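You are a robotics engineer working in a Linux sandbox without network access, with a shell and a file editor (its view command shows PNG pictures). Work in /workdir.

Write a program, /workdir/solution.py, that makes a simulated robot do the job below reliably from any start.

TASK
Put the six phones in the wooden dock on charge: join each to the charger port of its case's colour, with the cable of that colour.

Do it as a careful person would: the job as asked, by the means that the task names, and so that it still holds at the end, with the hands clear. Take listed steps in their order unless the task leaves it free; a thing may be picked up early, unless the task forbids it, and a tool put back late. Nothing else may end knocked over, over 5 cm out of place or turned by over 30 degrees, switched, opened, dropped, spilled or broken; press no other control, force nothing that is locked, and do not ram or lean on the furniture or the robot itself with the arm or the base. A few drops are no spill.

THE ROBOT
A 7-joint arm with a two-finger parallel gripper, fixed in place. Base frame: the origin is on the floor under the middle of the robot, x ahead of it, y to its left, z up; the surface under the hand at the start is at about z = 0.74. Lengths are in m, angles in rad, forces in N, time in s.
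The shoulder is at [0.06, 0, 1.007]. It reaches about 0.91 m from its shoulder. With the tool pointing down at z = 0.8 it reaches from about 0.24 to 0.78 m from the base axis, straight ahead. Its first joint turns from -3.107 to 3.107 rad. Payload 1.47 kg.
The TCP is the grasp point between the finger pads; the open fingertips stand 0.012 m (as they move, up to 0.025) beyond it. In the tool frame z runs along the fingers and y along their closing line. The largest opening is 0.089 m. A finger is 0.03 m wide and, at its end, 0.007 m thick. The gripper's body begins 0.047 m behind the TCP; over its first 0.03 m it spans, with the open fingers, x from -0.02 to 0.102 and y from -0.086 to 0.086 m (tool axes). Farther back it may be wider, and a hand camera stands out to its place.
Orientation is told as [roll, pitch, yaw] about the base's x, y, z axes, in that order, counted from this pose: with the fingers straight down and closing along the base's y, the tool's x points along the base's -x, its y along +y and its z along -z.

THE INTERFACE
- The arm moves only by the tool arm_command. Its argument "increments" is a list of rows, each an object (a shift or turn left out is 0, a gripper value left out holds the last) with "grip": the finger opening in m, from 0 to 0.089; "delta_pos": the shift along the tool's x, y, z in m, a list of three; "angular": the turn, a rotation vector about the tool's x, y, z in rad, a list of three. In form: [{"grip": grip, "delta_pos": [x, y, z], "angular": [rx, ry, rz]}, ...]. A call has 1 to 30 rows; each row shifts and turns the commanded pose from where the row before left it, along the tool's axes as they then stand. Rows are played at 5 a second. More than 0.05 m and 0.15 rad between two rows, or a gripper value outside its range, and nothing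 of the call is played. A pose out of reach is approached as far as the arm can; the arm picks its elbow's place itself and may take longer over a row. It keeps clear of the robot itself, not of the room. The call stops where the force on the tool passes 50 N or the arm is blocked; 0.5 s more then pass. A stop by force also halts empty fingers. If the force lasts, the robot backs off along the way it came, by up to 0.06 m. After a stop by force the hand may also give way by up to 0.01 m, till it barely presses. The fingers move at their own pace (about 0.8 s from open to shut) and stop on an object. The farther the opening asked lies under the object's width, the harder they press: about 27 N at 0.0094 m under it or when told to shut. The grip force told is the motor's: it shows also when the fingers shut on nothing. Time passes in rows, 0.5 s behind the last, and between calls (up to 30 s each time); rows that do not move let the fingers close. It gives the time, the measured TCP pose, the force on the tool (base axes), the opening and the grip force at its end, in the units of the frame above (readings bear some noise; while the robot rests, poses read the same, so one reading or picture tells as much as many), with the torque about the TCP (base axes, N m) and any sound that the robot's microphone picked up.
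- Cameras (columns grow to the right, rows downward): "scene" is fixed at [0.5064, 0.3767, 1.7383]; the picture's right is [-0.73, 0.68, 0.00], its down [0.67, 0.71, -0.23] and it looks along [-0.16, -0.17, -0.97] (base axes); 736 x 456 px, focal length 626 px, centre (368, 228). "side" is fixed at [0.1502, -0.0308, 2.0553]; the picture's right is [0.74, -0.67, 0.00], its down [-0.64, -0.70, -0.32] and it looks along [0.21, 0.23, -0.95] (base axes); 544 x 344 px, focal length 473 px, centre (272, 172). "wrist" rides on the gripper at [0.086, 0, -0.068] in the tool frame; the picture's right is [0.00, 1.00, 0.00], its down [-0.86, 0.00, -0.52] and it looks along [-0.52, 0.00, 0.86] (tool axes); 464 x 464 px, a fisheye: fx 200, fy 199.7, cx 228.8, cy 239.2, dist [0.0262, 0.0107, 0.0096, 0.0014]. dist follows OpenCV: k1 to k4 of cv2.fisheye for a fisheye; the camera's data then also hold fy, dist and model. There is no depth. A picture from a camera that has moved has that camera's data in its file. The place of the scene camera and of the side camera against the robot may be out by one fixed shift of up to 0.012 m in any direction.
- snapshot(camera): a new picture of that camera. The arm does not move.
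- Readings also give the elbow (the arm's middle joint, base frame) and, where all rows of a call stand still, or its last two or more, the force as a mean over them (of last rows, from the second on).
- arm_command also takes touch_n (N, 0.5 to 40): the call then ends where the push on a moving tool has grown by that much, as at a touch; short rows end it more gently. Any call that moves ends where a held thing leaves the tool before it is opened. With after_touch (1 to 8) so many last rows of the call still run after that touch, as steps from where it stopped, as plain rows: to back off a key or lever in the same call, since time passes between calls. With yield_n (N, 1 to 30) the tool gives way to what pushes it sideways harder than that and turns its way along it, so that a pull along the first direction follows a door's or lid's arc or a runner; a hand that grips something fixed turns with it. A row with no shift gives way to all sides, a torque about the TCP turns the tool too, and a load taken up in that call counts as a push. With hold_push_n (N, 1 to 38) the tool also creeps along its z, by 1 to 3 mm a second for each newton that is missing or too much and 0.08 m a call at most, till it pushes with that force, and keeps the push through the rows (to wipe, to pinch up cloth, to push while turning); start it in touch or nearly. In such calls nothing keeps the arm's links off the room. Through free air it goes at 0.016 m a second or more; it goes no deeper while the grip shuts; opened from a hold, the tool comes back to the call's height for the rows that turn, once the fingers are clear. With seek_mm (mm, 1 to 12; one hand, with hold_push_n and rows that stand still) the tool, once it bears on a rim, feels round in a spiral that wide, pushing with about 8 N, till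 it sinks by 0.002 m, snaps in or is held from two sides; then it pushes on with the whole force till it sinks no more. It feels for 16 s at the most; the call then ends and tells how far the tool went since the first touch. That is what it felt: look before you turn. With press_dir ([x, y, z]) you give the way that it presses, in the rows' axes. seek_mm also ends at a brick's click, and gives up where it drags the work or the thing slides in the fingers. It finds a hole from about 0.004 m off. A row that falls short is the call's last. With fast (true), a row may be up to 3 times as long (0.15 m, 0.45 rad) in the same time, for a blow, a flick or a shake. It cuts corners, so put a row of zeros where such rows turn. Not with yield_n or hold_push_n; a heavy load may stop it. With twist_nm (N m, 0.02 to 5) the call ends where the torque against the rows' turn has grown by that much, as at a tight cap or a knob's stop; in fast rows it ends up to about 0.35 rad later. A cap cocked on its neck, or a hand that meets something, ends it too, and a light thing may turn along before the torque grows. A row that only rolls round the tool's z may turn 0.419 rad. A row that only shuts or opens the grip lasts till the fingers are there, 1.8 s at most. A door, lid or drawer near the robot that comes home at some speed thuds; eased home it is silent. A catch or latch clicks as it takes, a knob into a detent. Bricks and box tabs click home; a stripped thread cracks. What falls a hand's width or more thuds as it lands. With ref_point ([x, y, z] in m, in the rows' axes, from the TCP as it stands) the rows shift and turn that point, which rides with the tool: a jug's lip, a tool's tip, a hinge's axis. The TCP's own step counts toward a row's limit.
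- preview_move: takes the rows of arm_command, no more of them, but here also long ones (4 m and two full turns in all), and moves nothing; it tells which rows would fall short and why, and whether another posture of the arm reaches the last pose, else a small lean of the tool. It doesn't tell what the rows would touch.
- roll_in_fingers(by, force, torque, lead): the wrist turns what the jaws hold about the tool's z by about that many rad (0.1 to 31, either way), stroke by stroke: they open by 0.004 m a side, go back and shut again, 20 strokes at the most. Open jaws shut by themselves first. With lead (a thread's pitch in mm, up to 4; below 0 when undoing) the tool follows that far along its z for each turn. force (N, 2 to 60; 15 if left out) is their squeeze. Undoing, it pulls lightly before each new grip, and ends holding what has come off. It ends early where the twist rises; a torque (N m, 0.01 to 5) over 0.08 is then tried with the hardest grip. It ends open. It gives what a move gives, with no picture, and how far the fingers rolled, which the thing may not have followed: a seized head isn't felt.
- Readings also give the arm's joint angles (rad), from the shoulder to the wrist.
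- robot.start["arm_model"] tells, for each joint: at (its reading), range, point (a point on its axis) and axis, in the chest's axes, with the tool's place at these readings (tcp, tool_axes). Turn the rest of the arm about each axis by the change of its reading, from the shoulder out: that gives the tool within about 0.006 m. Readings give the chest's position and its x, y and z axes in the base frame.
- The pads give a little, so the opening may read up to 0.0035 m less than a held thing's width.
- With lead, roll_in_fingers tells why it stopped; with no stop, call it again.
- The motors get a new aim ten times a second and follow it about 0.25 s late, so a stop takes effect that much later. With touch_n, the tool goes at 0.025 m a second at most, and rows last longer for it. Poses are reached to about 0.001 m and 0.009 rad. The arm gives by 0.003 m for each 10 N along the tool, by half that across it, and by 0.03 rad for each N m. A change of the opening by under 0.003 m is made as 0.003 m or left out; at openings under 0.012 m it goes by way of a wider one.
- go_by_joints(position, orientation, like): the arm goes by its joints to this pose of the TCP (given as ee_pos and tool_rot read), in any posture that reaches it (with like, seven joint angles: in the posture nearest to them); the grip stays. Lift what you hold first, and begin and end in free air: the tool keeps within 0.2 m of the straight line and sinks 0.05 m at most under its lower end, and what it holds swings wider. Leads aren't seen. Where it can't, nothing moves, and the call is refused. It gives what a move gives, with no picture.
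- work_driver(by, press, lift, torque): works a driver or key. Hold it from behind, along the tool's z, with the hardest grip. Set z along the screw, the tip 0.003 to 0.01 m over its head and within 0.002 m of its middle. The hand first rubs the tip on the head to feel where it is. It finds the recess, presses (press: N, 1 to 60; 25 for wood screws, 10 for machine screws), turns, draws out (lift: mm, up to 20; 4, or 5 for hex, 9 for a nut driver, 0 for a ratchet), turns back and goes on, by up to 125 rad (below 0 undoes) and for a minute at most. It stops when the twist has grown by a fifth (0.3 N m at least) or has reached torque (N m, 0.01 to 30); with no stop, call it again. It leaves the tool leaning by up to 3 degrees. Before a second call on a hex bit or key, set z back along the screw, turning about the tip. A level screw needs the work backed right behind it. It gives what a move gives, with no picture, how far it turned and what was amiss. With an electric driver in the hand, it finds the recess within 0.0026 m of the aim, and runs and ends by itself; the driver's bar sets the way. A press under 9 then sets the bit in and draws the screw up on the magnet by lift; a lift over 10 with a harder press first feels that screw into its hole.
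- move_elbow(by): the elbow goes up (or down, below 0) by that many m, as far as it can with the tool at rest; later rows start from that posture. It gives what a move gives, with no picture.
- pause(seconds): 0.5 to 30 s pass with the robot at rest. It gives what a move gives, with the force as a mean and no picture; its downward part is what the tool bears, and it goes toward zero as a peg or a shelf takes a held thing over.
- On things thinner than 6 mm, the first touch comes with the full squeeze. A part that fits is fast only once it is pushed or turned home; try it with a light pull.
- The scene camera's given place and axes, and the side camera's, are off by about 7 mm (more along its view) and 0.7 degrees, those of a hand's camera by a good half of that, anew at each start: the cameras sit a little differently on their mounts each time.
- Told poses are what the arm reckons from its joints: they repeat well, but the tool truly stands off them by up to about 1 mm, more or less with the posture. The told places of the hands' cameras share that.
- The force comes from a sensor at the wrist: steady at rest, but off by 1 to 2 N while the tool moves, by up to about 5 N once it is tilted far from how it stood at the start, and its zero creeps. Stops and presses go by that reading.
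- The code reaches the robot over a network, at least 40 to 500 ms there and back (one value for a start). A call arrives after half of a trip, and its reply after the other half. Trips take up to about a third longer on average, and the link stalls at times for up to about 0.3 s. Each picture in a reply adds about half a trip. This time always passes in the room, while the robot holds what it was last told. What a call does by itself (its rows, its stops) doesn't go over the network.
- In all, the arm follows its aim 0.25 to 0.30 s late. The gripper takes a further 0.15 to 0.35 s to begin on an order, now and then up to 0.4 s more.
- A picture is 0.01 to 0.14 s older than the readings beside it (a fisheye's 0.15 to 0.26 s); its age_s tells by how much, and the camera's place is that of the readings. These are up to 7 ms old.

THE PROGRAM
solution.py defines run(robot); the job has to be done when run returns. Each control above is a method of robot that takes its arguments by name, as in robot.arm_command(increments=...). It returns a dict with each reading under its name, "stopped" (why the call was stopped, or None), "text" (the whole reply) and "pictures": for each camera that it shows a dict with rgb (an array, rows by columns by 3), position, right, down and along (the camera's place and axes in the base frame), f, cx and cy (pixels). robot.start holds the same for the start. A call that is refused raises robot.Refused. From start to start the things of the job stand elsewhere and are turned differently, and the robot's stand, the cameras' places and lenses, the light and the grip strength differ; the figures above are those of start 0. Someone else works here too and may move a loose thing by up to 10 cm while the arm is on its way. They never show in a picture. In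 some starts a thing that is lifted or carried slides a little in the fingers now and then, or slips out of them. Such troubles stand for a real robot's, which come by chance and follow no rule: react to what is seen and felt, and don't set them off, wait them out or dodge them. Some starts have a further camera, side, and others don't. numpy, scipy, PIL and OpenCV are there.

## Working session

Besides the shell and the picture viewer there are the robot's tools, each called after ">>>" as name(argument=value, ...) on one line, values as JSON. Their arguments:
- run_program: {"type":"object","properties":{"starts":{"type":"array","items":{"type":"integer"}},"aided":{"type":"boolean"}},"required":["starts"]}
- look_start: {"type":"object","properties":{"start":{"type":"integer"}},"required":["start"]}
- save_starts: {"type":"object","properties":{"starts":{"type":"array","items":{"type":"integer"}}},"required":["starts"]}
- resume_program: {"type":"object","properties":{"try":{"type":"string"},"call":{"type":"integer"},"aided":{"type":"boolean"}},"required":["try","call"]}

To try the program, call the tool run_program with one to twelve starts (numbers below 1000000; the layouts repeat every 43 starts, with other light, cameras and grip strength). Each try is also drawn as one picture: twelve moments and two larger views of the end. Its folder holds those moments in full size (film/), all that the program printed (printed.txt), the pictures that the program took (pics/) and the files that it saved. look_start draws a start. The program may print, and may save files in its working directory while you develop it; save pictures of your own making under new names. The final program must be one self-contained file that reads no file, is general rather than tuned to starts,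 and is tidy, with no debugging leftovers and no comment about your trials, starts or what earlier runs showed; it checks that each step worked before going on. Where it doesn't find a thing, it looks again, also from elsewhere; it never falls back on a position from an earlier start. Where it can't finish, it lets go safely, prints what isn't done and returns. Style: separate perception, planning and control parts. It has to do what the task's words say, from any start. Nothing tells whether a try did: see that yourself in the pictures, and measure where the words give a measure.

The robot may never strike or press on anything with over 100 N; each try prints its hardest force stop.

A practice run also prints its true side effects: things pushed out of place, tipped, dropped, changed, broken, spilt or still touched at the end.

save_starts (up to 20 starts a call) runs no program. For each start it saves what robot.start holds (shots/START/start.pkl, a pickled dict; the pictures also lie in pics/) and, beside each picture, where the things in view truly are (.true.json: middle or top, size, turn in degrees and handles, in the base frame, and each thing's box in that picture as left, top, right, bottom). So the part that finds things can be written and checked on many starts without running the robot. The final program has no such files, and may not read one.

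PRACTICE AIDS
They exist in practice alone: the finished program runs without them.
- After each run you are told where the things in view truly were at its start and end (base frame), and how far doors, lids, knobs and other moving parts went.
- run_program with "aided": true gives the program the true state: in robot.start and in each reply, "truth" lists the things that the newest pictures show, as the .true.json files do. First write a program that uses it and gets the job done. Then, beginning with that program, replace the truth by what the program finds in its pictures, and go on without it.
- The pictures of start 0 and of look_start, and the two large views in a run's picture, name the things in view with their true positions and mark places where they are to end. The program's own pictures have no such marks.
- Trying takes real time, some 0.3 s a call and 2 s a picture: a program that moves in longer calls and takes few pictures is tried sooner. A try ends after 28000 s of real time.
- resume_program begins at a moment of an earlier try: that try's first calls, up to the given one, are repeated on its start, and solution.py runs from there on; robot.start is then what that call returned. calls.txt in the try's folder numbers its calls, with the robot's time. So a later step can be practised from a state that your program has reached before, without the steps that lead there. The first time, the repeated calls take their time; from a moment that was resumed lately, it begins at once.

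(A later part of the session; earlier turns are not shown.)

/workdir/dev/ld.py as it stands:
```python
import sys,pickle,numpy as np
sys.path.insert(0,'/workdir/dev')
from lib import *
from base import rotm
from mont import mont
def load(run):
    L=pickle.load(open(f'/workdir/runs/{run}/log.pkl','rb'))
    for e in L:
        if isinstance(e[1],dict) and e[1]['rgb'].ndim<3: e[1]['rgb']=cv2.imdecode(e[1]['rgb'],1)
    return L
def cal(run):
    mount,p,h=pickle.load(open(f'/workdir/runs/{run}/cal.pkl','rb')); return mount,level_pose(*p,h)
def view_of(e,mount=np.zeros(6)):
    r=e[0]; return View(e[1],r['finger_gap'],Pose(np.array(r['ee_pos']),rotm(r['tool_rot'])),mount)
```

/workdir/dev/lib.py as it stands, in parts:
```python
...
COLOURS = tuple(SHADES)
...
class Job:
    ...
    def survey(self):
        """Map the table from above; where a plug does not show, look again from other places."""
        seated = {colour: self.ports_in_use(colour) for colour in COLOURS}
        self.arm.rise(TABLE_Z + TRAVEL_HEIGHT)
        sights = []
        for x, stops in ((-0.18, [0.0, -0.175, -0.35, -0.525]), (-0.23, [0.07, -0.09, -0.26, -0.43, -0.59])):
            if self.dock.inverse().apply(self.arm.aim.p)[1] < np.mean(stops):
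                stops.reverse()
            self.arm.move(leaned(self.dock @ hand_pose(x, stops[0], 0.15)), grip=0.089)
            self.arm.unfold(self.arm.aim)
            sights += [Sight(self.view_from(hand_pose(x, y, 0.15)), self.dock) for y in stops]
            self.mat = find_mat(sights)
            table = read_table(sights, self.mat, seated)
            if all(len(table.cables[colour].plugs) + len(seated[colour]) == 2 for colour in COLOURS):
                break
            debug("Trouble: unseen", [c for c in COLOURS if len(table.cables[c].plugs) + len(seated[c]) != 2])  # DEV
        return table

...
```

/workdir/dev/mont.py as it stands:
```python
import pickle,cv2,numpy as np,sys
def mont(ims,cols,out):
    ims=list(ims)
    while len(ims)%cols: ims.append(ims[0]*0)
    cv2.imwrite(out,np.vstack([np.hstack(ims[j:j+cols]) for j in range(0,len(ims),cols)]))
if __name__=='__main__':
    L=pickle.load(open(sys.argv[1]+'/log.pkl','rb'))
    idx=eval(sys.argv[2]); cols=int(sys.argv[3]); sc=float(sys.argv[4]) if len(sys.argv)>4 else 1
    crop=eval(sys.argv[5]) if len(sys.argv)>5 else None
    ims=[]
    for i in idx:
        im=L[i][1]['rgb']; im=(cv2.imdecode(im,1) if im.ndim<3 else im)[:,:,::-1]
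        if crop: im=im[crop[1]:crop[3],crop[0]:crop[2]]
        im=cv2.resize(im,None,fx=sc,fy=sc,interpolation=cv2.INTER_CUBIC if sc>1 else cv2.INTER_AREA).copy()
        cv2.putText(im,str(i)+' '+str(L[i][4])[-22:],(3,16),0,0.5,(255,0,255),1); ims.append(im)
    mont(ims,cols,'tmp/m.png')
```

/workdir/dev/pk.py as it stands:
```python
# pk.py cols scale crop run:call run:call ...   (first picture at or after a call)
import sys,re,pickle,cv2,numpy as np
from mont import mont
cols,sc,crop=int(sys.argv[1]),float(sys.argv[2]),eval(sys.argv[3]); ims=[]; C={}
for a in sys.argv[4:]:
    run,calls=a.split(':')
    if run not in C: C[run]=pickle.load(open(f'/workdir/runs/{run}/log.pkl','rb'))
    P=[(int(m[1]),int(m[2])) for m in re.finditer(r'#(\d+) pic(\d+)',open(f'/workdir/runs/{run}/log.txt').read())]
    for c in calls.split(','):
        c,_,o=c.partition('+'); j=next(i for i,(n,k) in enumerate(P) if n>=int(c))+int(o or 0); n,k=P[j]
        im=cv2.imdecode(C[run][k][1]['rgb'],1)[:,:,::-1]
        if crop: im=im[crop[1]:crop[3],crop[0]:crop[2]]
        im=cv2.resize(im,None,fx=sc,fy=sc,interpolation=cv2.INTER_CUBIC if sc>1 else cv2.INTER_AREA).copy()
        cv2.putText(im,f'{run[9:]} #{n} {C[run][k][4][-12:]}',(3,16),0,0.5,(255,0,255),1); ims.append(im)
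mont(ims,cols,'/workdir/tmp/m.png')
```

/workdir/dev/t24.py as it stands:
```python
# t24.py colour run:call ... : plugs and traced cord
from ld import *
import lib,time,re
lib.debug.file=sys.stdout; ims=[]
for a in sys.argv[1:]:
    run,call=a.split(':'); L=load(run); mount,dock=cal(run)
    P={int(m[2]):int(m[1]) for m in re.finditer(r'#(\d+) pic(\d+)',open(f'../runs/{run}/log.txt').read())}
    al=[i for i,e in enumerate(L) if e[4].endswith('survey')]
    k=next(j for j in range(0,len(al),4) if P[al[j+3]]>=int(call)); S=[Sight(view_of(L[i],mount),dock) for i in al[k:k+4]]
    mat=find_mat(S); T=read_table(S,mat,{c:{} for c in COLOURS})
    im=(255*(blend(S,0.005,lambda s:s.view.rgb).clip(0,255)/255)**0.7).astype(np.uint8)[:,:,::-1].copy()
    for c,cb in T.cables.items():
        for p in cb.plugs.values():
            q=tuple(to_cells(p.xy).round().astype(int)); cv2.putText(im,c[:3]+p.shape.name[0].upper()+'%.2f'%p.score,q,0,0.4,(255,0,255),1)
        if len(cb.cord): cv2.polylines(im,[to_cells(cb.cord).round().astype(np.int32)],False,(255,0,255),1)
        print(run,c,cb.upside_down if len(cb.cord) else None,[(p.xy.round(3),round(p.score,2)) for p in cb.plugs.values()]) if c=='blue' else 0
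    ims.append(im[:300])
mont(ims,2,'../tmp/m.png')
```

>>> run_program(starts=[56,57,58,59,60,61,62,63,64,65], aided=true)

```text
start 56: the program ran to its end; ended at 1031 s after 663 calls; force stops 0; side effects: none; picture: runs/025_start56/film.png
truly, at the start (base frame, m): green usb cable middle [0.337, 0.11, 0.742]; green wide plug middle [0.413, 0.143, 0.744], turned -82.0 degrees; green narrow plug middle [0.42, 0.1, 0.744], turned -82.0 degrees; black usb cable middle [0.337, 0.02, 0.742]; black wide plug middle [0.415, 0.05, 0.744], turned -84.0 degrees; black narrow plug middle [0.419, 0.007, 0.744], turned -84.0 degrees; red usb cable middle [0.345, -0.051, 0.742]; red wide plug middle [0.427, -0.038, 0.744], turned -97.0 degrees; red narrow plug middle [0.422, -0.081, 0.744], turned -97.0 degrees; white usb cable middle [0.403, -0.13, 0.742]; white wide plug middle [0.486, -0.14, 0.744], turned -112.0 degrees; white narrow plug middle [0.469, -0.181, 0.744], turned -112.0 degrees; yellow usb cable middle [0.369, -0.229, 0.742]; yellow wide plug middle [0.451, -0.249, 0.744], turned -119.0 degrees; yellow narrow plug middle [0.43, -0.287, 0.744], turned -119.0 degrees; blue usb cable middle [0.348, -0.442, 0.742]
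truly, at the end (base frame, m): green usb cable middle [0.457, -0.097, 0.767]; green wide plug middle [0.517, -0.06, 0.762], turned -90.0 degrees; green narrow plug middle [0.547, -0.105, 0.797], turned -90.0 degrees; black usb cable middle [0.457, -0.367, 0.768]; black wide plug middle [0.517, -0.33, 0.762], turned -90.0 degrees; black narrow plug middle [0.548, -0.375, 0.797], turned -90.0 degrees; red usb cable middle [0.456, 0.083, 0.768]; red wide plug middle [0.517, 0.12, 0.763], turned -90.0 degrees; red narrow plug middle [0.547, 0.075, 0.797], turned -90.0 degrees; white usb cable middle [0.457, -0.277, 0.769]; white wide plug middle [0.517, -0.24, 0.762], turned -90.0 degrees; white narrow plug middle [0.547, -0.285, 0.797], turned -90.0 degrees; yellow usb cable middle [0.456, -0.008, 0.769]; yellow wide plug middle [0.517, 0.03, 0.762], turned -90.0 degrees; yellow narrow plug middle [0.548, -0.015, 0.797], turned -90.0 degrees; blue usb cable middle [0.458, -0.187, 0.763]
All six phones are on charge.

start 57: the program ran to its end; ended at 1515 s after 922 calls; force stops 0; side effects: none; picture: runs/025_start57/film.png
truly, at the start (base frame, m): green usb cable middle [0.446, 0.145, 0.742]; green wide plug middle [0.517, 0.188, 0.744], turned -74.0 degrees; green narrow plug middle [0.53, 0.146, 0.744], turned -73.0 degrees; black usb cable middle [0.346, 0.016, 0.742]; black wide plug middle [0.429, 0.015, 0.744], turned -106.0 degrees; black narrow plug middle [0.418, -0.027, 0.744], turned -106.0 degrees; red usb cable middle [0.46, -0.114, 0.742]; red wide plug middle [0.52, -0.104, 0.744], turned -65.0 degrees; red narrow plug middle [0.539, -0.144, 0.744], turned -65.0 degrees; white usb cable middle [0.349, -0.146, 0.742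]; white wide plug middle [0.431, -0.129, 0.744], turned -93.0 degrees; white narrow plug middle [0.429, -0.173, 0.744], turned -93.0 degrees; yellow usb cable middle [0.441, -0.283, 0.742]; yellow wide plug middle [0.521, -0.258, 0.744], turned -88.0 degrees; yellow narrow plug middle [0.523, -0.301, 0.744], turned -88.0 degrees; blue usb cable middle [0.366, -0.296, 0.743]
truly, at the end (base frame, m): green usb cable middle [0.508, -0.099, 0.761]; green wide plug middle [0.567, -0.06, 0.761], turned -89.0 degrees; green narrow plug middle [0.597, -0.105, 0.795], turned -90.0 degrees; black usb cable middle [0.347, -0.025, 0.76]; black wide plug middle [0.408, 0.028, 0.748], turned -61.0 degrees; black narrow plug middle [0.428, -0.021, 0.749], turned 2.0 degrees; red usb cable middle [0.516, 0.127, 0.773]; red wide plug middle [0.567, 0.12, 0.762], turned -90.0 degrees; red narrow plug middle [0.597, 0.075, 0.797], turned -90.0 degrees; white usb cable middle [0.506, -0.277, 0.768]; white wide plug middle [0.567, -0.24, 0.763], turned -90.0 degrees; white narrow plug middle [0.597, -0.284, 0.797], turned -90.0 degrees; yellow usb cable middle [0.508, -0.006, 0.759]; yellow wide plug middle [0.567, 0.03, 0.761], turned -90.0 degrees; yellow narrow plug middle [0.597, -0.015, 0.795], turned -88.0 degrees; blue usb cable middle [0.504, -0.179, 0.767]
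Not done. These plugs are not in: black wide, black narrow.

start 58: the program ran to its end; ended at 1307 s after 765 calls; force stops 0; side effects: none; picture: runs/025_start58/film.png
truly, at the start (base frame, m): green usb cable middle [0.309, 0.317, 0.742]; green wide plug middle [0.306, 0.401, 0.744], turned -13.0 degrees; green narrow plug middle [0.349, 0.391, 0.744], turned -13.0 degrees; black usb cable middle [0.249, 0.246, 0.743]; black wide plug middle [0.304, 0.308, 0.745], turned -57.0 degrees; black narrow plug middle [0.329, 0.271, 0.744], turned -57.0 degrees; red usb cable middle [0.39, 0.221, 0.742]; red wide plug middle [0.404, 0.303, 0.744], turned -25.0 degrees; red narrow plug middle [0.443, 0.285, 0.744], turned -25.0 degrees; white usb cable middle [0.493, 0.113, 0.742]; white wide plug middle [0.491, 0.196, 0.744], turned -14.0 degrees; white narrow plug middle [0.534, 0.186, 0.744], turned -14.0 degrees; yellow usb cable middle [0.497, -0.006, 0.742]; yellow wide plug middle [0.526, 0.072, 0.744], turned -36.0 degrees; yellow narrow plug middle [0.562, 0.047, 0.744], turned -36.0 degrees; blue usb cable middle [0.699, -0.019, 0.742]
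truly, at the end (base frame, m): green usb cable middle [0.463, 0.254, 0.768]; green wide plug middle [0.478, 0.323, 0.761], turned -45.0 degrees; green narrow plug middle [0.532, 0.313, 0.797], turned -45.0 degrees; black usb cable middle [0.655, 0.065, 0.763]; black wide plug middle [0.67, 0.132, 0.762], turned -45.0 degrees; black narrow plug middle [0.724, 0.122, 0.797], turned -45.0 degrees; red usb cable middle [0.335, 0.381, 0.768]; red wide plug middle [0.351, 0.45, 0.762], turned -45.0 degrees; red narrow plug middle [0.405, 0.44, 0.797], turned -45.0 degrees; white usb cable middle [0.589, 0.127, 0.769]; white wide plug middle [0.606, 0.196, 0.762], turned -45.0 degrees; white narrow plug middle [0.66, 0.185, 0.797], turned -45.0 degrees; yellow usb cable middle [0.399, 0.317, 0.766]; yellow wide plug middle [0.415, 0.387, 0.762], turned -45.0 degrees; yellow narrow plug middle [0.468, 0.376, 0.797], turned -45.0 degrees; blue usb cable middle [0.525, 0.19, 0.768]
All six phones are on charge.

start 59: the program ran to its end; ended at 1269 s after 815 calls; force stops 0; side effects: none; picture: runs/025_start59/film.png
truly, at the start (base frame, m): green usb cable middle [0.145, 0.499, 0.742]; green wide plug middle [0.217, 0.541, 0.744], turned -75.0 degrees; green narrow plug middle [0.229, 0.498, 0.744], turned -75.0 degrees; black usb cable middle [0.24, 0.329, 0.742]; black wide plug middle [0.272, 0.406, 0.744], turned -38.0 degrees; black narrow plug middle [0.307, 0.379, 0.744], turned -38.0 degrees; red usb cable middle [0.39, 0.303, 0.742]; red wide plug middle [0.404, 0.386, 0.744], turned -25.0 degrees; red narrow plug middle [0.444, 0.368, 0.744], turned -25.0 degrees; white usb cable middle [0.424, 0.189, 0.742]; white wide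 plug middle [0.425, 0.273, 0.744], turned -16.0 degrees; white narrow plug middle [0.466, 0.26, 0.744], turned -16.0 degrees; yellow usb cable middle [0.461, 0.143, 0.744]; yellow wide plug middle [0.497, 0.217, 0.745], turned -42.0 degrees; yellow narrow plug middle [0.532, 0.19, 0.744], turned -43.0 degrees; blue usb cable middle [0.559, 0.118, 0.742]
truly, at the end (base frame, m): green usb cable middle [0.427, 0.361, 0.768]; green wide plug middle [0.443, 0.429, 0.763], turned -45.0 degrees; green narrow plug middle [0.496, 0.419, 0.797], turned -45.0 degrees; black usb cable middle [0.619, 0.171, 0.763]; black wide plug middle [0.634, 0.238, 0.762], turned -45.0 degrees; black narrow plug middle [0.688, 0.228, 0.797], turned -45.0 degrees; red usb cable middle [0.301, 0.489, 0.763]; red wide plug middle [0.316, 0.557, 0.762], turned -45.0 degrees; red narrow plug middle [0.369, 0.546, 0.797], turned -45.0 degrees; white usb cable middle [0.556, 0.237, 0.78]; white wide plug middle [0.571, 0.302, 0.762], turned 136.0 degrees; white narrow plug middle [0.624, 0.292, 0.796], turned 135.0 degrees; yellow usb cable middle [0.364, 0.424, 0.765]; yellow wide plug middle [0.379, 0.492, 0.761], turned -45.0 degrees; yellow narrow plug middle [0.433, 0.483, 0.797], turned -45.0 degrees; blue usb cable middle [0.491, 0.296, 0.765]
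All six phones are on charge.

start 60: the program ran to its end; ended at 1670 s after 1172 calls; force stops 0; side effects: none; picture: runs/025_start60/film.png
truly, at the start (base frame, m): green usb cable middle [0.155, 0.515, 0.742]; green wide plug middle [0.203, 0.583, 0.744], turned -50.0 degrees; green narrow plug middle [0.231, 0.549, 0.744], turned -50.0 degrees; black usb cable middle [0.232, 0.373, 0.743]; black wide plug middle [0.286, 0.437, 0.745], turned -56.0 degrees; black narrow plug middle [0.311, 0.401, 0.744], turned -56.0 degrees; red usb cable middle [0.299, 0.436, 0.742]; red wide plug middle [0.37, 0.481, 0.744], turned -74.0 degrees; red narrow plug middle [0.383, 0.439, 0.744], turned -74.0 degrees; white usb cable middle [0.4, 0.356, 0.742]; white wide plug middle [0.473, 0.397, 0.744], turned -76.0 degrees; white narrow plug middle [0.484, 0.354, 0.744], turned -76.0 degrees; yellow usb cable middle [0.417, 0.235, 0.742]; yellow wide plug middle [0.491, 0.274, 0.744], turned -77.0 degrees; yellow narrow plug middle [0.501, 0.231, 0.744], turned -77.0 degrees; blue usb cable middle [0.599, 0.184, 0.742]
truly, at the end (base frame, m): green usb cable middle [0.428, 0.432, 0.762]; green wide plug middle [0.443, 0.5, 0.761], turned -45.0 degrees; green narrow plug middle [0.497, 0.49, 0.797], turned -45.0 degrees; black usb cable middle [0.615, 0.24, 0.77]; black wide plug middle [0.634, 0.309, 0.763], turned -45.0 degrees; black narrow plug middle [0.687, 0.298, 0.796], turned -46.0 degrees; red usb cable middle [0.299, 0.558, 0.767]; red wide plug middle [0.316, 0.627, 0.763], turned -45.0 degrees; red narrow plug middle [0.368, 0.616, 0.797], turned -45.0 degrees; white usb cable middle [0.555, 0.303, 0.768]; white wide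 plug middle [0.57, 0.372, 0.763], turned -45.0 degrees; white narrow plug middle [0.625, 0.362, 0.797], turned -45.0 degrees; yellow usb cable middle [0.364, 0.495, 0.763]; yellow wide plug middle [0.379, 0.564, 0.763], turned -45.0 degrees; yellow narrow plug middle [0.433, 0.554, 0.795], turned -45.0 degrees; blue usb cable middle [0.491, 0.367, 0.768]
All six phones are on charge.

start 61: the program ran to its end; ended at 969 s after 667 calls; force stops 0; side effects: none; picture: runs/025_start61/film.png
truly, at the start (base frame, m): green usb cable middle [0.316, 0.19, 0.742]; green wide plug middle [0.396, 0.169, 0.744], turned -120.0 degrees; green narrow plug middle [0.374, 0.13, 0.744], turned -120.0 degrees; black usb cable middle [0.301, 0.012, 0.742]; black wide plug middle [0.361, 0.069, 0.744], turned -62.0 degrees; black narrow plug middle [0.382, 0.031, 0.744], turned -62.0 degrees; red usb cable middle [0.41, 0.029, 0.742]; red wide plug middle [0.48, 0.073, 0.744], turned -108.0 degrees; red narrow plug middle [0.467, 0.031, 0.744], turned -108.0 degrees; white usb cable middle [0.393, -0.175, 0.742]; white wide plug middle [0.45, -0.118, 0.744], turned -55.0 degrees; white narrow plug middle [0.476, -0.154, 0.744], turned -55.0 degrees; yellow usb cable middle [0.349, -0.249, 0.742]; yellow wide plug middle [0.417, -0.2, 0.744], turned -70.0 degrees; yellow narrow plug middle [0.432, -0.241, 0.744], turned -70.0 degrees; blue usb cable middle [0.395, -0.382, 0.742]
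truly, at the end (base frame, m): green usb cable middle [0.456, -0.047, 0.77]; green wide plug middle [0.517, -0.01, 0.762], turned -90.0 degrees; green narrow plug middle [0.548, -0.055, 0.797], turned -90.0 degrees; black usb cable middle [0.458, -0.317, 0.764]; black wide plug middle [0.517, -0.28, 0.761], turned -91.0 degrees; black narrow plug middle [0.548, -0.325, 0.797], turned -91.0 degrees; red usb cable middle [0.498, 0.108, 0.758]; red wide plug middle [0.517, 0.17, 0.762], turned -90.0 degrees; red narrow plug middle [0.547, 0.124, 0.795], turned -87.0 degrees; white usb cable middle [0.455, -0.221, 0.77]; white wide plug middle [0.517, -0.19, 0.762], turned -90.0 degrees; white narrow plug middle [0.548, -0.235, 0.797], turned -90.0 degrees; yellow usb cable middle [0.457, 0.041, 0.766]; yellow wide plug middle [0.517, 0.08, 0.762], turned -90.0 degrees; yellow narrow plug middle [0.547, 0.035, 0.797], turned -91.0 degrees; blue usb cable middle [0.458, -0.136, 0.763]
All six phones are on charge.

start 62: the program ran to its end; ended at 2097 s after 1427 calls; force stops 0; side effects: none; picture: runs/025_start62/film.png
truly, at the start (base frame, m): green usb cable middle [0.166, 0.432, 0.742]; green wide plug middle [0.24, 0.471, 0.744], turned -78.0 degrees; green narrow plug middle [0.25, 0.428, 0.744], turned -78.0 degrees; black usb cable middle [0.27, 0.359, 0.742]; black wide plug middle [0.33, 0.417, 0.744], turned -61.0 degrees; black narrow plug middle [0.351, 0.379, 0.744], turned -61.0 degrees; red usb cable middle [0.353, 0.223, 0.742]; red wide plug middle [0.375, 0.304, 0.744], turned -31.0 degrees; red narrow plug middle [0.413, 0.281, 0.744], turned -31.0 degrees; white usb cable middle [0.457, 0.171, 0.742]; white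 wide plug middle [0.495, 0.245, 0.744], turned -43.0 degrees; white narrow plug middle [0.527, 0.215, 0.744], turned -43.0 degrees; yellow usb cable middle [0.52, 0.095, 0.742]; yellow wide plug middle [0.542, 0.176, 0.744], turned -30.0 degrees; yellow narrow plug middle [0.58, 0.154, 0.744], turned -30.0 degrees; blue usb cable middle [0.559, 0.01, 0.742]
truly, at the end (base frame, m): green usb cable middle [0.467, 0.323, 0.768]; green wide plug middle [0.479, 0.394, 0.762], turned -45.0 degrees; green narrow plug middle [0.532, 0.383, 0.797], turned -42.0 degrees; black usb cable middle [0.654, 0.133, 0.77]; black wide plug middle [0.67, 0.203, 0.762], turned -45.0 degrees; black narrow plug middle [0.723, 0.193, 0.796], turned -45.0 degrees; red usb cable middle [0.338, 0.452, 0.764]; red wide plug middle [0.351, 0.521, 0.762], turned -45.0 degrees; red narrow plug middle [0.405, 0.511, 0.797], turned -45.0 degrees; white usb cable middle [0.588, 0.197, 0.77]; white wide plug middle [0.606, 0.266, 0.762], turned -45.0 degrees; white narrow plug middle [0.659, 0.256, 0.796], turned -45.0 degrees; yellow usb cable middle [0.399, 0.388, 0.768]; yellow wide plug middle [0.415, 0.457, 0.762], turned -46.0 degrees; yellow narrow plug middle [0.469, 0.448, 0.797], turned -45.0 degrees; blue usb cable middle [0.479, 0.254, 0.758]
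Not done. These plugs are not in: blue wide, blue narrow.

start 63: the program ran to its end; ended at 892 s after 610 calls; force stops 0; side effects: bay green lead a on the floor; bay green lead c on the floor; picture: runs/025_start63/film.png
truly, at the start (base frame, m): green usb cable middle [0.251, 0.412, 0.742]; green wide plug middle [0.326, 0.45, 0.744], turned -78.0 degrees; green narrow plug middle [0.335, 0.407, 0.744], turned -78.0 degrees; black usb cable middle [0.295, 0.219, 0.742]; black wide plug middle [0.345, 0.286, 0.744], turned -53.0 degrees; black narrow plug middle [0.372, 0.251, 0.744], turned -53.0 degrees; red usb cable middle [0.455, 0.228, 0.742]; red wide plug middle [0.471, 0.31, 0.744], turned -27.0 degrees; red narrow plug middle [0.51, 0.29, 0.744], turned -27.0 degrees; white usb cable middle [0.487, 0.139, 0.742]; white wide plug middle [0.529, 0.211, 0.744], turned -46.0 degrees; white narrow plug middle [0.56, 0.179, 0.744], turned -46.0 degrees; yellow usb cable middle [0.526, 0.08, 0.742]; yellow wide plug middle [0.579, 0.145, 0.744], turned -54.0 degrees; yellow narrow plug middle [0.605, 0.109, 0.744], turned -54.0 degrees; blue usb cable middle [0.613, 0.051, 0.742]
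truly, at the end (base frame, m): green usb cable middle [0.117, 0.295, 0.003]; green wide plug middle [0.044, 0.262, 0.005], turned 96.0 degrees; green narrow plug middle [0.037, 0.286, 0.004], turned 114.0 degrees; black usb cable middle [0.69, 0.1, 0.763]; black wide plug middle [0.705, 0.167, 0.762], turned -45.0 degrees; black narrow plug middle [0.758, 0.156, 0.797], turned -45.0 degrees; red usb cable middle [0.37, 0.416, 0.769]; red wide plug middle [0.387, 0.486, 0.762], turned -45.0 degrees; red narrow plug middle [0.439, 0.475, 0.797], turned -45.0 degrees; white usb cable middle [0.625, 0.161, 0.77]; white wide plug middle [0.641, 0.231, 0.762], turned -45.0 degrees; white narrow plug middle [0.694, 0.22, 0.797], turned -45.0 degrees; yellow usb cable middle [0.434, 0.353, 0.764]; yellow wide plug middle [0.449, 0.422, 0.761], turned -45.0 degrees; yellow narrow plug middle [0.503, 0.412, 0.797], turned -45.0 degrees; blue usb cable middle [0.559, 0.225, 0.775]
Not done. These plugs are not in: green wide, green narrow.

start 64: the program ran to its end; ended at 1864 s after 1260 calls; force stops 0; side effects: none; picture: runs/025_start64/film.png
truly, at the start (base frame, m): green usb cable middle [0.185, 0.44, 0.744]; green wide plug middle [0.213, 0.518, 0.744], turned -35.0 degrees; green narrow plug middle [0.249, 0.495, 0.745], turned -34.0 degrees; black usb cable middle [0.219, 0.418, 0.742]; black wide plug middle [0.289, 0.466, 0.744], turned -70.0 degrees; black narrow plug middle [0.301, 0.423, 0.744], turned -70.0 degrees; red usb cable middle [0.214, 0.302, 0.742]; red wide plug middle [0.275, 0.359, 0.744], turned -62.0 degrees; red narrow plug middle [0.295, 0.321, 0.744], turned -62.0 degrees; white usb cable middle [0.323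, 0.3, 0.742]; white wide plug middle [0.381, 0.361, 0.744], turned -62.0 degrees; white narrow plug middle [0.402, 0.323, 0.744], turned -62.0 degrees; yellow usb cable middle [0.462, 0.174, 0.742]; yellow wide plug middle [0.495, 0.251, 0.744], turned -39.0 degrees; yellow narrow plug middle [0.53, 0.223, 0.744], turned -39.0 degrees; blue usb cable middle [0.567, 0.056, 0.742]
truly, at the end (base frame, m): green usb cable middle [0.356, 0.36, 0.77]; green wide plug middle [0.373, 0.429, 0.762], turned -45.0 degrees; green narrow plug middle [0.426, 0.419, 0.797], turned -45.0 degrees; black usb cable middle [0.509, 0.183, 0.75]; black wide plug middle [0.564, 0.238, 0.761], turned 135.0 degrees; black narrow plug middle [0.591, 0.19, 0.746], turned 91.0 degrees; red usb cable middle [0.229, 0.487, 0.767]; red wide plug middle [0.245, 0.557, 0.762], turned -45.0 degrees; red narrow plug middle [0.298, 0.546, 0.797], turned -45.0 degrees; white usb cable middle [0.488, 0.231, 0.768]; white wide plug middle [0.5, 0.302, 0.762], turned -45.0 degrees; white narrow plug middle [0.553, 0.291, 0.797], turned -45.0 degrees; yellow usb cable middle [0.294, 0.425, 0.763]; yellow wide plug middle [0.309, 0.493, 0.762], turned -45.0 degrees; yellow narrow plug middle [0.362, 0.483, 0.797], turned -45.0 degrees; blue usb cable middle [0.42, 0.296, 0.768]
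Not done. These plugs are not in: black narrow.

start 65: the program ran to its end; ended at 1283 s after 745 calls; force stops 0; side effects: none; picture: runs/025_start65/film.png
truly, at the start (base frame, m): green usb cable middle [0.16, 0.359, 0.742]; green wide plug middle [0.188, 0.438, 0.744], turned -35.0 degrees; green narrow plug middle [0.224, 0.413, 0.744], turned -35.0 degrees; black usb cable middle [0.275, 0.37, 0.742]; black wide plug middle [0.291, 0.452, 0.744], turned -26.0 degrees; black narrow plug middle [0.331, 0.433, 0.744], turned -26.0 degrees; red usb cable middle [0.38, 0.321, 0.742]; red wide plug middle [0.421, 0.394, 0.744], turned -46.0 degrees; red narrow plug middle [0.452, 0.363, 0.744], turned -46.0 degrees; white usb cable middle [0.427, 0.225, 0.742]; white wide plug middle [0.456, 0.303, 0.744], turned -36.0 degrees; white narrow plug middle [0.492, 0.277, 0.744], turned -36.0 degrees; yellow usb cable middle [0.473, 0.13, 0.742]; yellow wide plug middle [0.489, 0.213, 0.744], turned -26.0 degrees; yellow narrow plug middle [0.529, 0.194, 0.744], turned -26.0 degrees; blue usb cable middle [0.617, 0.095, 0.742]
truly, at the end (base frame, m): green usb cable middle [0.427, 0.36, 0.769]; green wide plug middle [0.443, 0.429, 0.763], turned -45.0 degrees; green narrow plug middle [0.497, 0.419, 0.797], turned -45.0 degrees; black usb cable middle [0.617, 0.169, 0.769]; black wide plug middle [0.634, 0.238, 0.762], turned -45.0 degrees; black narrow plug middle [0.687, 0.227, 0.797], turned -45.0 degrees; red usb cable middle [0.3, 0.487, 0.768]; red wide plug middle [0.316, 0.556, 0.763], turned -45.0 degrees; red narrow plug middle [0.369, 0.546, 0.797], turned -45.0 degrees; white usb cable middle [0.555, 0.232, 0.766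]; white wide plug middle [0.571, 0.302, 0.763], turned -44.0 degrees; white narrow plug middle [0.624, 0.291, 0.796], turned -43.0 degrees; yellow usb cable middle [0.366, 0.423, 0.767]; yellow wide plug middle [0.38, 0.493, 0.762], turned -45.0 degrees; yellow narrow plug middle [0.433, 0.482, 0.797], turned -45.0 degrees; blue usb cable middle [0.491, 0.296, 0.768]
All six phones are on charge.
```

```bash
cd /workdir; python3 dev/sm.py 025_start57 025_start62 025_start63 025_start64 | sed 's/Trouble: //g; s/ seat([^)]*)//g; s/!take failed/!tf/g' | grep -vE 'H[0-9]+/[0-9.]+ \| n[^|]* H[0-9]+/[0-9.]+( unseen.*)?$' | cut -c1-230
```

```text
== 025_start57
#97 park white w: | w[-149,-249,7] h-3 p-0 r9 0.98
#131 join blue w: | w[-135,-391,6] h3 p-1 r-11 0.98 T(take) SLIP(#145 carry) <thud>
#159 park white w: | w[-176,-209,7] h-5 p-1 r12 0.98
#191 park black c: | c[-204,-136,1] h-15 p0 r0 1
#220 join black w: !no plug | n[-173,-93,11] h36 p2 r60 0.97 remedy tip
#311 join black w: !no plug | n[-173,-93,11] h36 p-0 r58 0.97 remedy tip
#338 join black w: !no plug | n[-173,-94,11] h35 p3 r57 0.96 remedy tip
#364 join blue w: | w[-122,-381,9] h-21 p3 r9 0.97 <thud> DROP(#378 z[-79, -321, 354])
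#392 park yellow n: | n[-56,-422,5] h2 p2 r2 0.97
#494 join blue w: | w[-89,-377,6] h-27 p-2 r8 0.97 <thud> DROP(#508 z[24, -274, 286]) unseen ['blue'] unseen ['blue']
#616 park blue c: | c[-66,-168,1] h-53 p0 r0 1 T(take) !tf 0.0115
#638 park black c: | c[-126,60,1] h0 p0 r0 0
#653 join black w: !no plug | n[-173,-93,12] h36 p2 r59 0.96 remedy tip
#681 join blue w: | w[-54,-259,15] h-84 p-35 r-6 0.78 held(-7.0 1.21 0.31) I18/2.5 H14/5.1 | n[-18,-301,5] h10 p3 r5 0.97 T(take) !tf 0.0211
#753 join blue n: | n[-18,-300,5] h11 p5 r1 0.97 H8/4.9
#788 park black c: | c[-126,60,1] h0 p0 r0 0
#803 park black n: | n[-173,-93,12] h36 p3 r60 0.97
#820 park black c: | c[-106,62,1] h0 p0 r0 0
#835 park black n: | n[-173,-93,11] h36 p2 r58 0.96
#852 park black c: | c[-110,60,1] h0 p0 r0 1 !tf 0.0
#875 park black n: | n[-172,-93,12] h36 p2 r59 0.96
#892 park black n: | n[-173,-94,11] h36 p5 r60 0.97
== 025_start62
#31 park black w: | w[-102,-58,7] h-16 p4 r10 0.97 <thud> DROP(#44 z[-118, -65, 356])
#58 join red w: | w[-151,-171,5] h13 p1 r3 0.98 <thud> DROP(#72 z[25, -3, 286]) unseen ['red'] unseen ['red']
#98 park blue w: | w[-155,-469,5] h13 p1 r6 0.98 unseen ['red'] unseen ['red']
#142 park blue w: | w[-176,-228,6] h-5 p-0 r10 0.98 unseen ['red'] unseen ['red']
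#265 park red c: | c[-42,134,1] h-15 p0 r0 1
#366 join black w: !no plug !no plug remedy tip
#394 join black w: | w[-152,36,8] h-65 p-3 r43 0.96 remedy tip
#416 park black c: | c[-220,88,1] h-23 p0 r0 1 T(take)
#446 join black w: | w[-135,-91,6] h-49 p-2 r2 0.98 H8/7.1 !no plug
#493 join black n: | n[-31,-393,7] h43 p-10 r11 0.97 H10/5.4
#597 park yellow c: | c[-172,-392,1] h15 p0 r0 1
#694 park white n: | n[-104,-340,6] h4 p-3 r15 0.94 T(take) SLIP(#707 carry) <pop>
#725 join white w: | w[-112,-301,7] h1 p-0 r-6 0.98 H9/7.9 | n[-31,-413,7] h1 p-9 r-6 0.97 H8/5.4 T(take) !tf 0.0255 T(take) !tf 0.0215
#827 join blue w: | n[-82,-319,10] h23 p20 r3 0.78 | n[-82,-319,10] h23 p20 r5 0.78 remedy tip T(tip_over)
#853 join blue w: | n[-82,-317,9] h23 p18 r3 0.76 | n[-83,-317,8] h23 p17 r3 0.76 remedy tip T(tip_over) T(tip_over)
#879 join blue w: | n[-94,-340,9] h23 p12 r3 0.7 | w[-92,-338,12] h23 p26 r89 0.7 remedy tip T(tip_over)
#905 park blue c: | c[-148,-338,1] h38 p0 r0 1 !tf 0.0052
#928 join blue w: | w[-119,-322,8] h27 p6 r89 0.72 remedy tip T(tip_over)
#950 park blue c: | c[-146,-368,1] h142 p0 r0 1 <pop>
#980 join blue w: !no plug | n[-109,-468,9] h-45 p14 r27 0.83 remedy tip T(tip_over)
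#1007 join blue w: | n[-49,-223,9] h29 p-2 r-70 0.55 | n[-108,-468,9] h-45 p15 r27 0.83 remedy tip unseen ['blue'] unseen ['blue']
#1045 park blue c: | c[-152,-438,1] h-15 p0 r0 1
#1074 join blue w: | w[-214,-454,5] h58 p5 r-0 0.97 H8/6.2 !no plug
#1121 join blue n: | n[-134,-298,9] h71 p15 r-88 0.48
#1138 join blue n: | n[-134,-298,8] h70 p15 r-87 0.48
#1155 unplug blue w: <pop>
#1186 join blue w: | w[-154,-273,7] h-16 p-3 r10 0.97 !tf 0.0181 remedy draw
#1221 join blue w: | w[-165,-237,6] h-11 p-2 r8 0.98 H8/7.0 !no plug
#1270 join blue n: | n[-60,-266,14] h8 p27 r-57 0.46
#1287 join blue n: !no plug
#1304 unplug blue w: <pop>
#1335 join blue w: | w[-154,-271,8] h-19 p-4 r-28 0.98 !tf 0.0181 remedy draw
#1369 join blue w: | w[-182,-292,8] h-20 p-7 r9 0.97 I20/4.2
== 025_start63
#102 join yellow w: | w[-119,-377,5] h-9 p1 r0 0.98 <thud> DROP(#116 z[24, -94, 287])
#198 park green w: | w[-82,19,4] h-33 p-0 r-0 0.97
#230 park green w: | w[-120,42,5] h-7 p0 r6 0.98 <thud, thud, thud> DROP(#247 z[-163, 40, 134]) unseen ['green'] unseen ['green']
#273 park black n: | n[-188,-156,4] h-7 p1 r-14 0.98 T(lay_down) unseen ['green'] unseen ['green']
#476 park white c: | c[-154,-294,1] h0 p0 r0 1 unseen ['green'] unseen ['green']
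== 025_start64
#31 park red w: | w[-132,-160,5] h-18 p-1 r2 0.97 DROP(#43 z[-142, -158, 51])
#58 park white w: | w[-55,-234,6] h-16 p2 r-8 0.98 T(lay_down)
#90 join blue w: | w[-74,-530,4] h22 p-0 r3 0.97 DROP(#102 z[-81, -527, 131])
#116 park white w: | w[-177,-328,7] h-6 p-1 r7 0.98
#148 park red w: | w[-134,-154,5] h-16 p-0 r5 0.96
#382 park black c: | c[-104,-116,1] h-30 p0 r0 1
#411 park yellow n: | n[-47,-436,5] h7 p4 r2 0.95
#443 join black w: | w[-190,-130,6] h57 p-3 r-2 0.97 H10/7.3 | n[-42,-508,7] h-59 p-9 r-8 0.95 !tf 0.0144
#501 join black n: | n[-42,-508,7] h-59 p-8 r-7 0.94 !tf 0.0144
#662 join black n: | n[-40,-508,8] h-57 p-13 r19 0.94 !tf 0.0144
#687 unplug black w: <pop>
#718 join black w: | w[-120,-469,6] h-1 p-1 r3 0.97 H9/8.0 | n[-35,-510,6] h-52 p-8 r-3 0.94 !tf 0.0144
#774 join black n: | n[-36,-509,6] h-50 p-6 r-3 0.93 !tf 0.0144
#799 join black n: | n[-34,-510,7] h-49 p-10 r-8 0.92 !tf 0.0144
#825 unplug black w: <pop>
#856 join black w: | w[-120,-468,5] h-1 p1 r-2 0.97 H9/8.3 | n[-34,-509,7] h-49 p-5 r18 0.91 !tf 0.0144
#916 join black n: | n[-33,-510,7] h-48 p-7 r23 0.93 !tf 0.0144
#941 join black n: | n[-33,-509,6] h-47 p-8 r2 0.94 !tf 0.0144
#966 unplug black w: <pop>
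#997 join black w: | w[-120,-469,5] h-2 p2 r-2 0.97 H9/8.1 | n[-33,-509,6] h-47 p-7 r7 0.9 !tf 0.0144
#1057 join black n: | n[-32,-508,7] h-45 p-7 r19 0.92 !tf 0.0144
#1083 join black n: | n[-32,-508,7] h-47 p-6 r15 0.92 !tf 0.0144
#1109 unplug black w: <pop>
#1141 join black w: | w[-120,-468,5] h-2 p1 r-3 0.98 H12/6.9 | n[-29,-505,5] h-45 p-4 r6 0.93 !tf 0.014
#1197 join black n: | n[-29,-505,6] h-45 p-6 r10 0.95 !tf 0.014
#1222 join black n: | n[-28,-504,6] h-44 p-5 r5 0.92 !tf 0.014
```

```bash
cd /workdir/dev && python3 pk.py 4 1.3 '(80,40,380,310)' 025_start57:221,221+2,221+3,639 025_start64:444,502,502+1,719+3 025_start62:828,951+2,1075+3,1222+3; cp ../tmp/m.png ../tmp/m1.png; python3 t24.py 025_start57:220 025_start64:440 025_start64:715 025_start62:825 >/dev/null; grep -A16 '^#501 ' ../runs/025_start64/log.txt | cut -c1-150
```

```text
#501 pic100 _forcing/survey
STEP join black narrow [-0.042 -0.507] None 0.0 False
#502 fetch/inspect n14 t767.6 p[-119.6, -457.6, 84.8] F[0.6, 0.9, -0.1] g0.026 j0.208 
#503 pic101 fetch/inspect
#504 fetch/inspect n6 t769.7 p[-119.5, -557.7, 84.9] F[0.8, 0.8, -0.3] g0.026 j0.141 
#505 pic102 fetch/inspect
  fits [('narrow', -0.11, 0.937), ('narrow', 1.47, 0.787)]
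plug black narrow [ -41.5 -507.7    6.7] h -59 p -8 r -7 0.94
grip [-9.9  0.  18.3] [ 0.   -0.18  0.  ] [ 0.  0. -1.]
#506 fetch/take/rise n1 t771.4 p[-118.8, -556.7, 101.1] F[0.8, 1.0, -0.4] g0.026 j0.145 
#507 join/fetch/take n8 t773.7 p[-43.9, -502.5, 100.7] F[0.6, 0.9, -0.1] g0.022 j0.035 
#508 fetch/take/settle n3 t775.0 p[-44.3, -501.8, 66.2] F[0.6, 1.1, -0.2] g0.022 j0.033 
#509 join/fetch/take n7 t777.0 p[-44.1, -502.1, 33.4] F[1.1, 0.9, 0.0] g0.022 j0.031 
#510 join/fetch/take n6 t778.9 p[-43.9, -502.2, 26.0] F[0.8, 0.7, 0.0] g0.022 j0.031 
#511 join/fetch/take/set_grip n1 t780.1 p[-43.9, -502.2, 26.0] F[0.8, 0.8, -0.1] g0.0144 j0.031 
grip force 27.5 0.1
take failed 0.0144
```

View /workdir/tmp/m1.png

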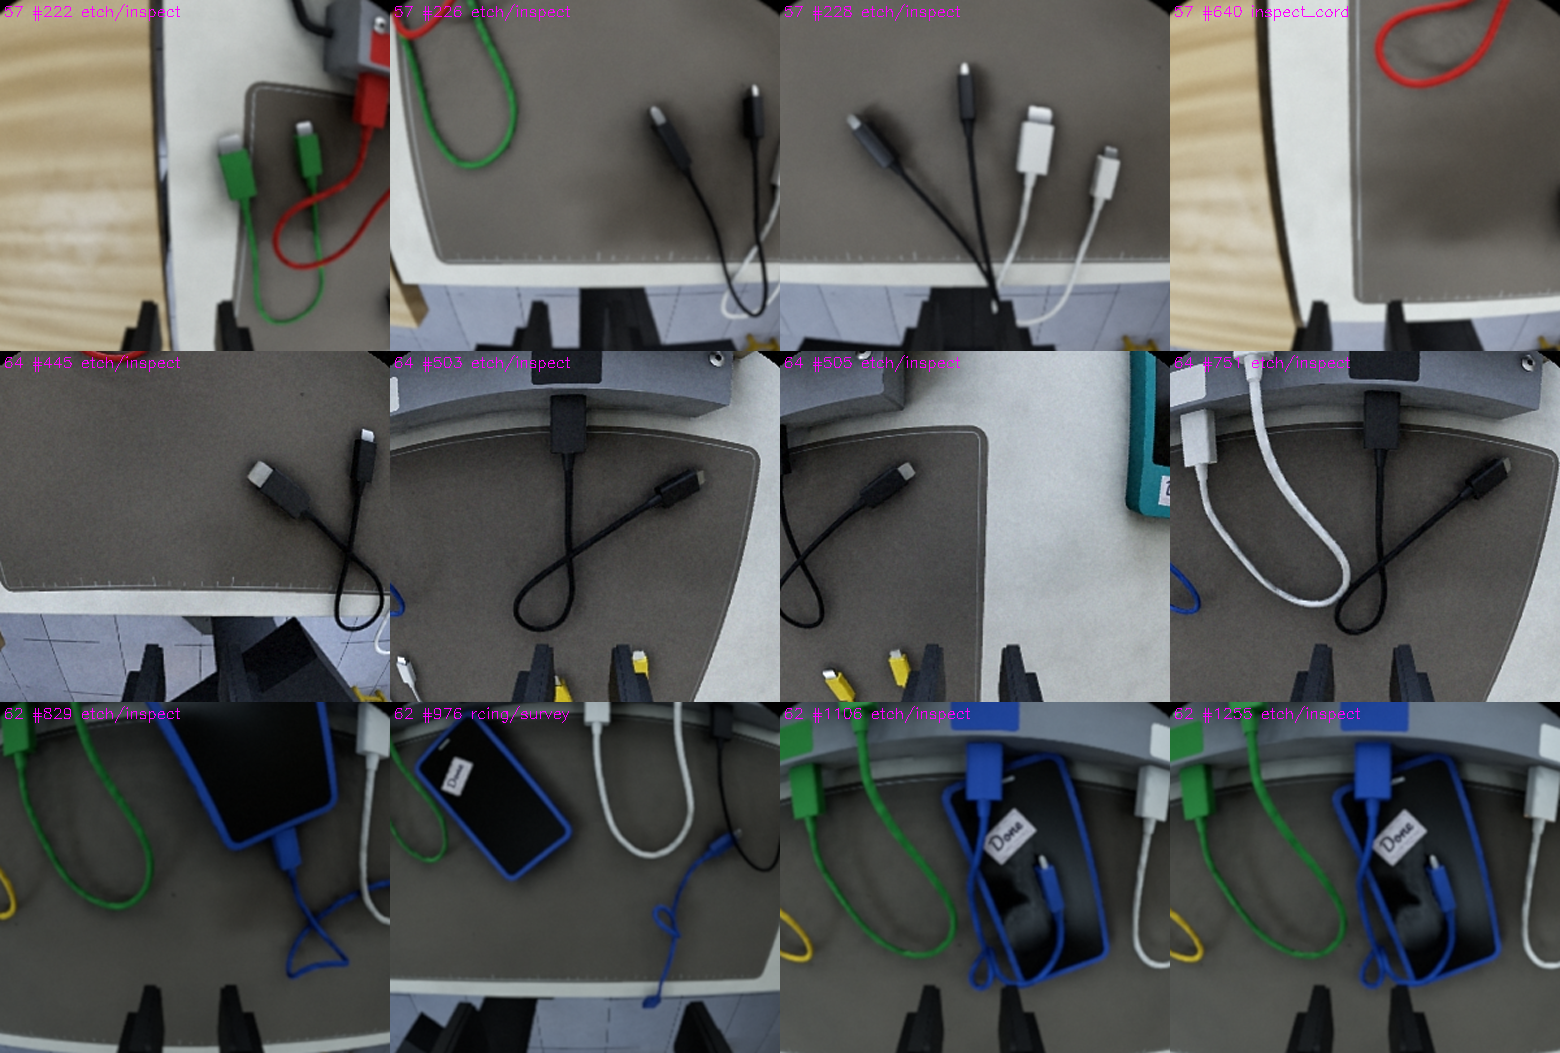

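View /workdir/tmp/m.png

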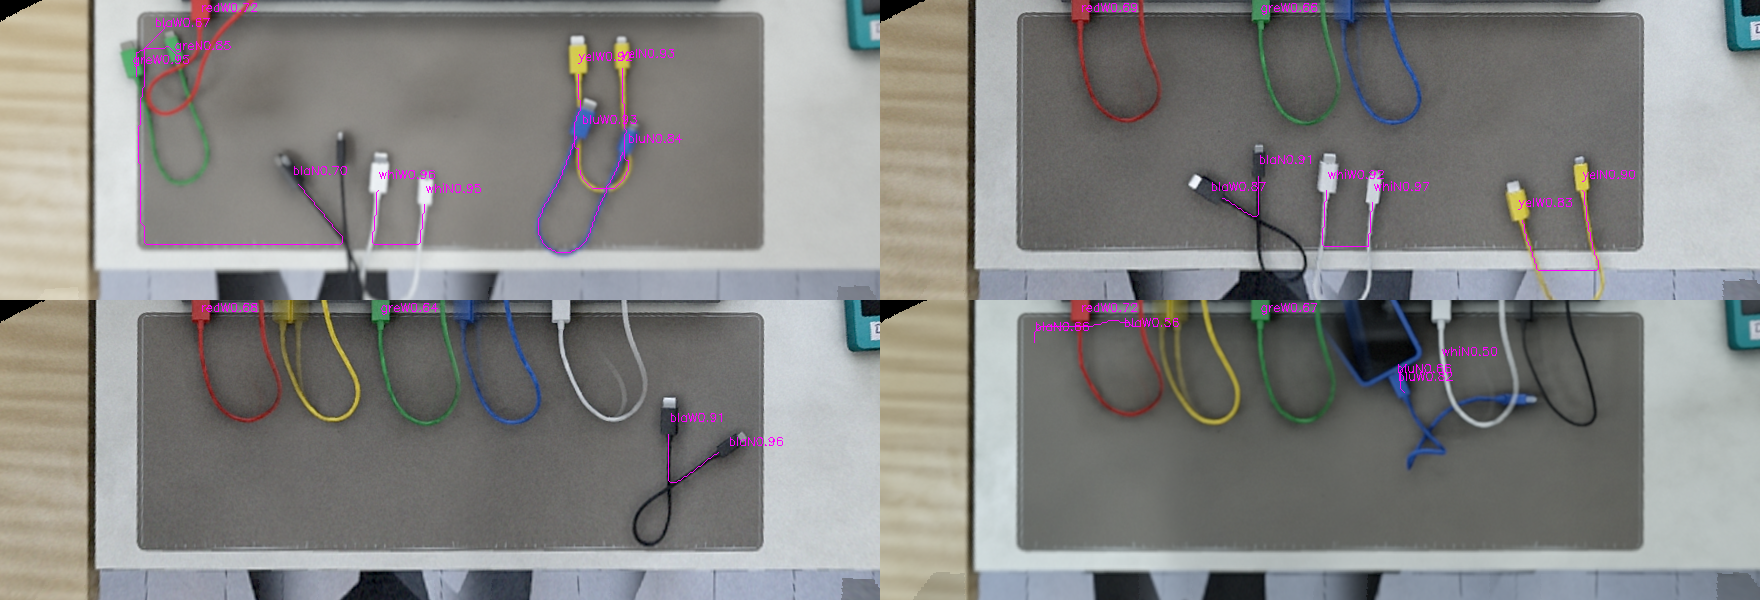

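```bash
cd /workdir/dev && cat > t26.py <<'E'
# lifts of loose cables whose plugs lie in a plugged loop
import re,glob,os,numpy as np
from lib import COLOURS
for f in sorted(glob.glob('../runs/0[12]*/log.txt')):
    run=f.split('/')[2]
    if not re.match('0(15|16|17|19|2[0-5])',run): continue
    done=set(); cur=None; steps=[]
    for l in open(f):
        if l.startswith('STEP'): w=l.split(); cur=dict(kind=w[1],c=w[2],s=w[3],n=n,done=set(done),p=None,ev=[],snaps=0,carry=False); steps.append(cur)
        elif l.startswith('#'):
            n=l.split()[0]
            if cur and 'carry' in l.split()[1]:
                cur['carry']=True
                if 'left the tool' in l: cur['ev'].append('SLIP')
                if 'pop' in l: cur['ev'].append('pop')
        elif cur and l.startswith('plug ') and cur['p'] is None:
            m=re.search(r'\[(.*)\] h (\S+)',l); cur['p']=[round(float(x)) for x in m[1].split()]+[m[2]]
        elif cur and l.startswith('press home'):
            cur['snaps']+=1
            if cur['snaps']==2 or cur['s']=='narrow': done.add(cur['c'])
    for s in steps:
        if not(s['carry'] and s['p']): continue
        x,y=s['p'][:2]; ins=[c for c in s['done'] if x>-140 and -72<y+90*COLOURS.index(c)<6]
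        if ins or s['ev']: print(run[:3]+run[9:].rjust(4),s['n'],s['kind'],s['c'],s['s'],s['p'],ins,s['ev'])
E
python3 t26.py; python3 pk.py 4 1.3 '(80,40,380,310)' 025_start62:695,695+1,708 ; sed -n '/^#700 /,/^#709 /p' ../runs/025_start62/log.txt | cut -c1-190
```

```text
020  28 #817 park red narrow [-126, -244, 4, '-11'] ['green'] []
020  31 #662 park green narrow [-103, -90, 5, '18'] ['yellow'] []
023  76 #491 join yellow wide [-126, -48, 7, '-69'] ['red'] []
025  57 #131 join blue wide [-135, -391, 6, '3'] [] ['SLIP']
025  60 #613 park green narrow [-128, 5, 5, '-6'] ['red'] []
025  62 #694 park white narrow [-104, -340, 6, '4'] ['blue'] ['SLIP', 'pop']
025  62 #725 join white wide [-112, -301, 7, '1'] ['blue'] []
025  62 #950 park blue cord [-146, -368, 1, '142'] [] ['pop']
025  65 #675 join yellow wide [-137, -380, 5, '-4'] ['white'] []
#700 park/fetch/take n2 t1058.0 p[-109.2, -340.2, 101.3] F[0.4, 0.2, -0.2] g0.0215 j0.096 
#701 fetch/take/settle n3 t1059.3 p[-109.4, -340.7, 66.1] F[0.3, 0.4, -0.3] g0.0215 j0.093 
#702 park/fetch/take n7 t1061.3 p[-109.0, -340.5, 33.5] F[0.6, 0.5, 0.4] g0.0215 j0.087 
#703 park/fetch/take n6 t1063.3 p[-108.5, -340.5, 28.6] F[0.6, 0.6, 1.3] g0.0218 j0.087 ["stopped in row 6: the force on the tool changed by as much as was asked; the commanded pose now lies
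#704 park/fetch/take n2 t1064.3 p[-108.6, -340.5, 28.8] F[0.3, 0.6, 0.4] g0.0218 j0.087 
#705 park/fetch/take/set_grip n1 t1065.8 p[-108.6, -340.5, 28.9] F[0.4, 0.5, 0.2] g0.0126 j0.087 
grip force 28.0 3.0
#706 park/move_cable/carry n3 t1067.0 p[-114.9, -340.3, 53.2] F[0.4, 0.2, -0.6] g0.0126 j0.094 
#707 park/move_cable/carry n16 t1069.4 p[-95.7, -335.8, 186.5] F[0.6, 0.0, 5.0] g0.0126 j0.124 ['heard: pop', 'stopped in row 9: the held thing left the tool; the commanded pose is now the m
#708 park/move_cable/give_up n2 t1070.5 p[-113.7, -334.4, 179.8] F[0.6, 0.4, -0.9] g0.0126 j0.117 
#709 move_cable/give_up/lay_down n9 t1072.9 p[-115.9, -334.2, 50.6] F[-0.2, -0.1, 0.8] g0.0126 j0.106 
```

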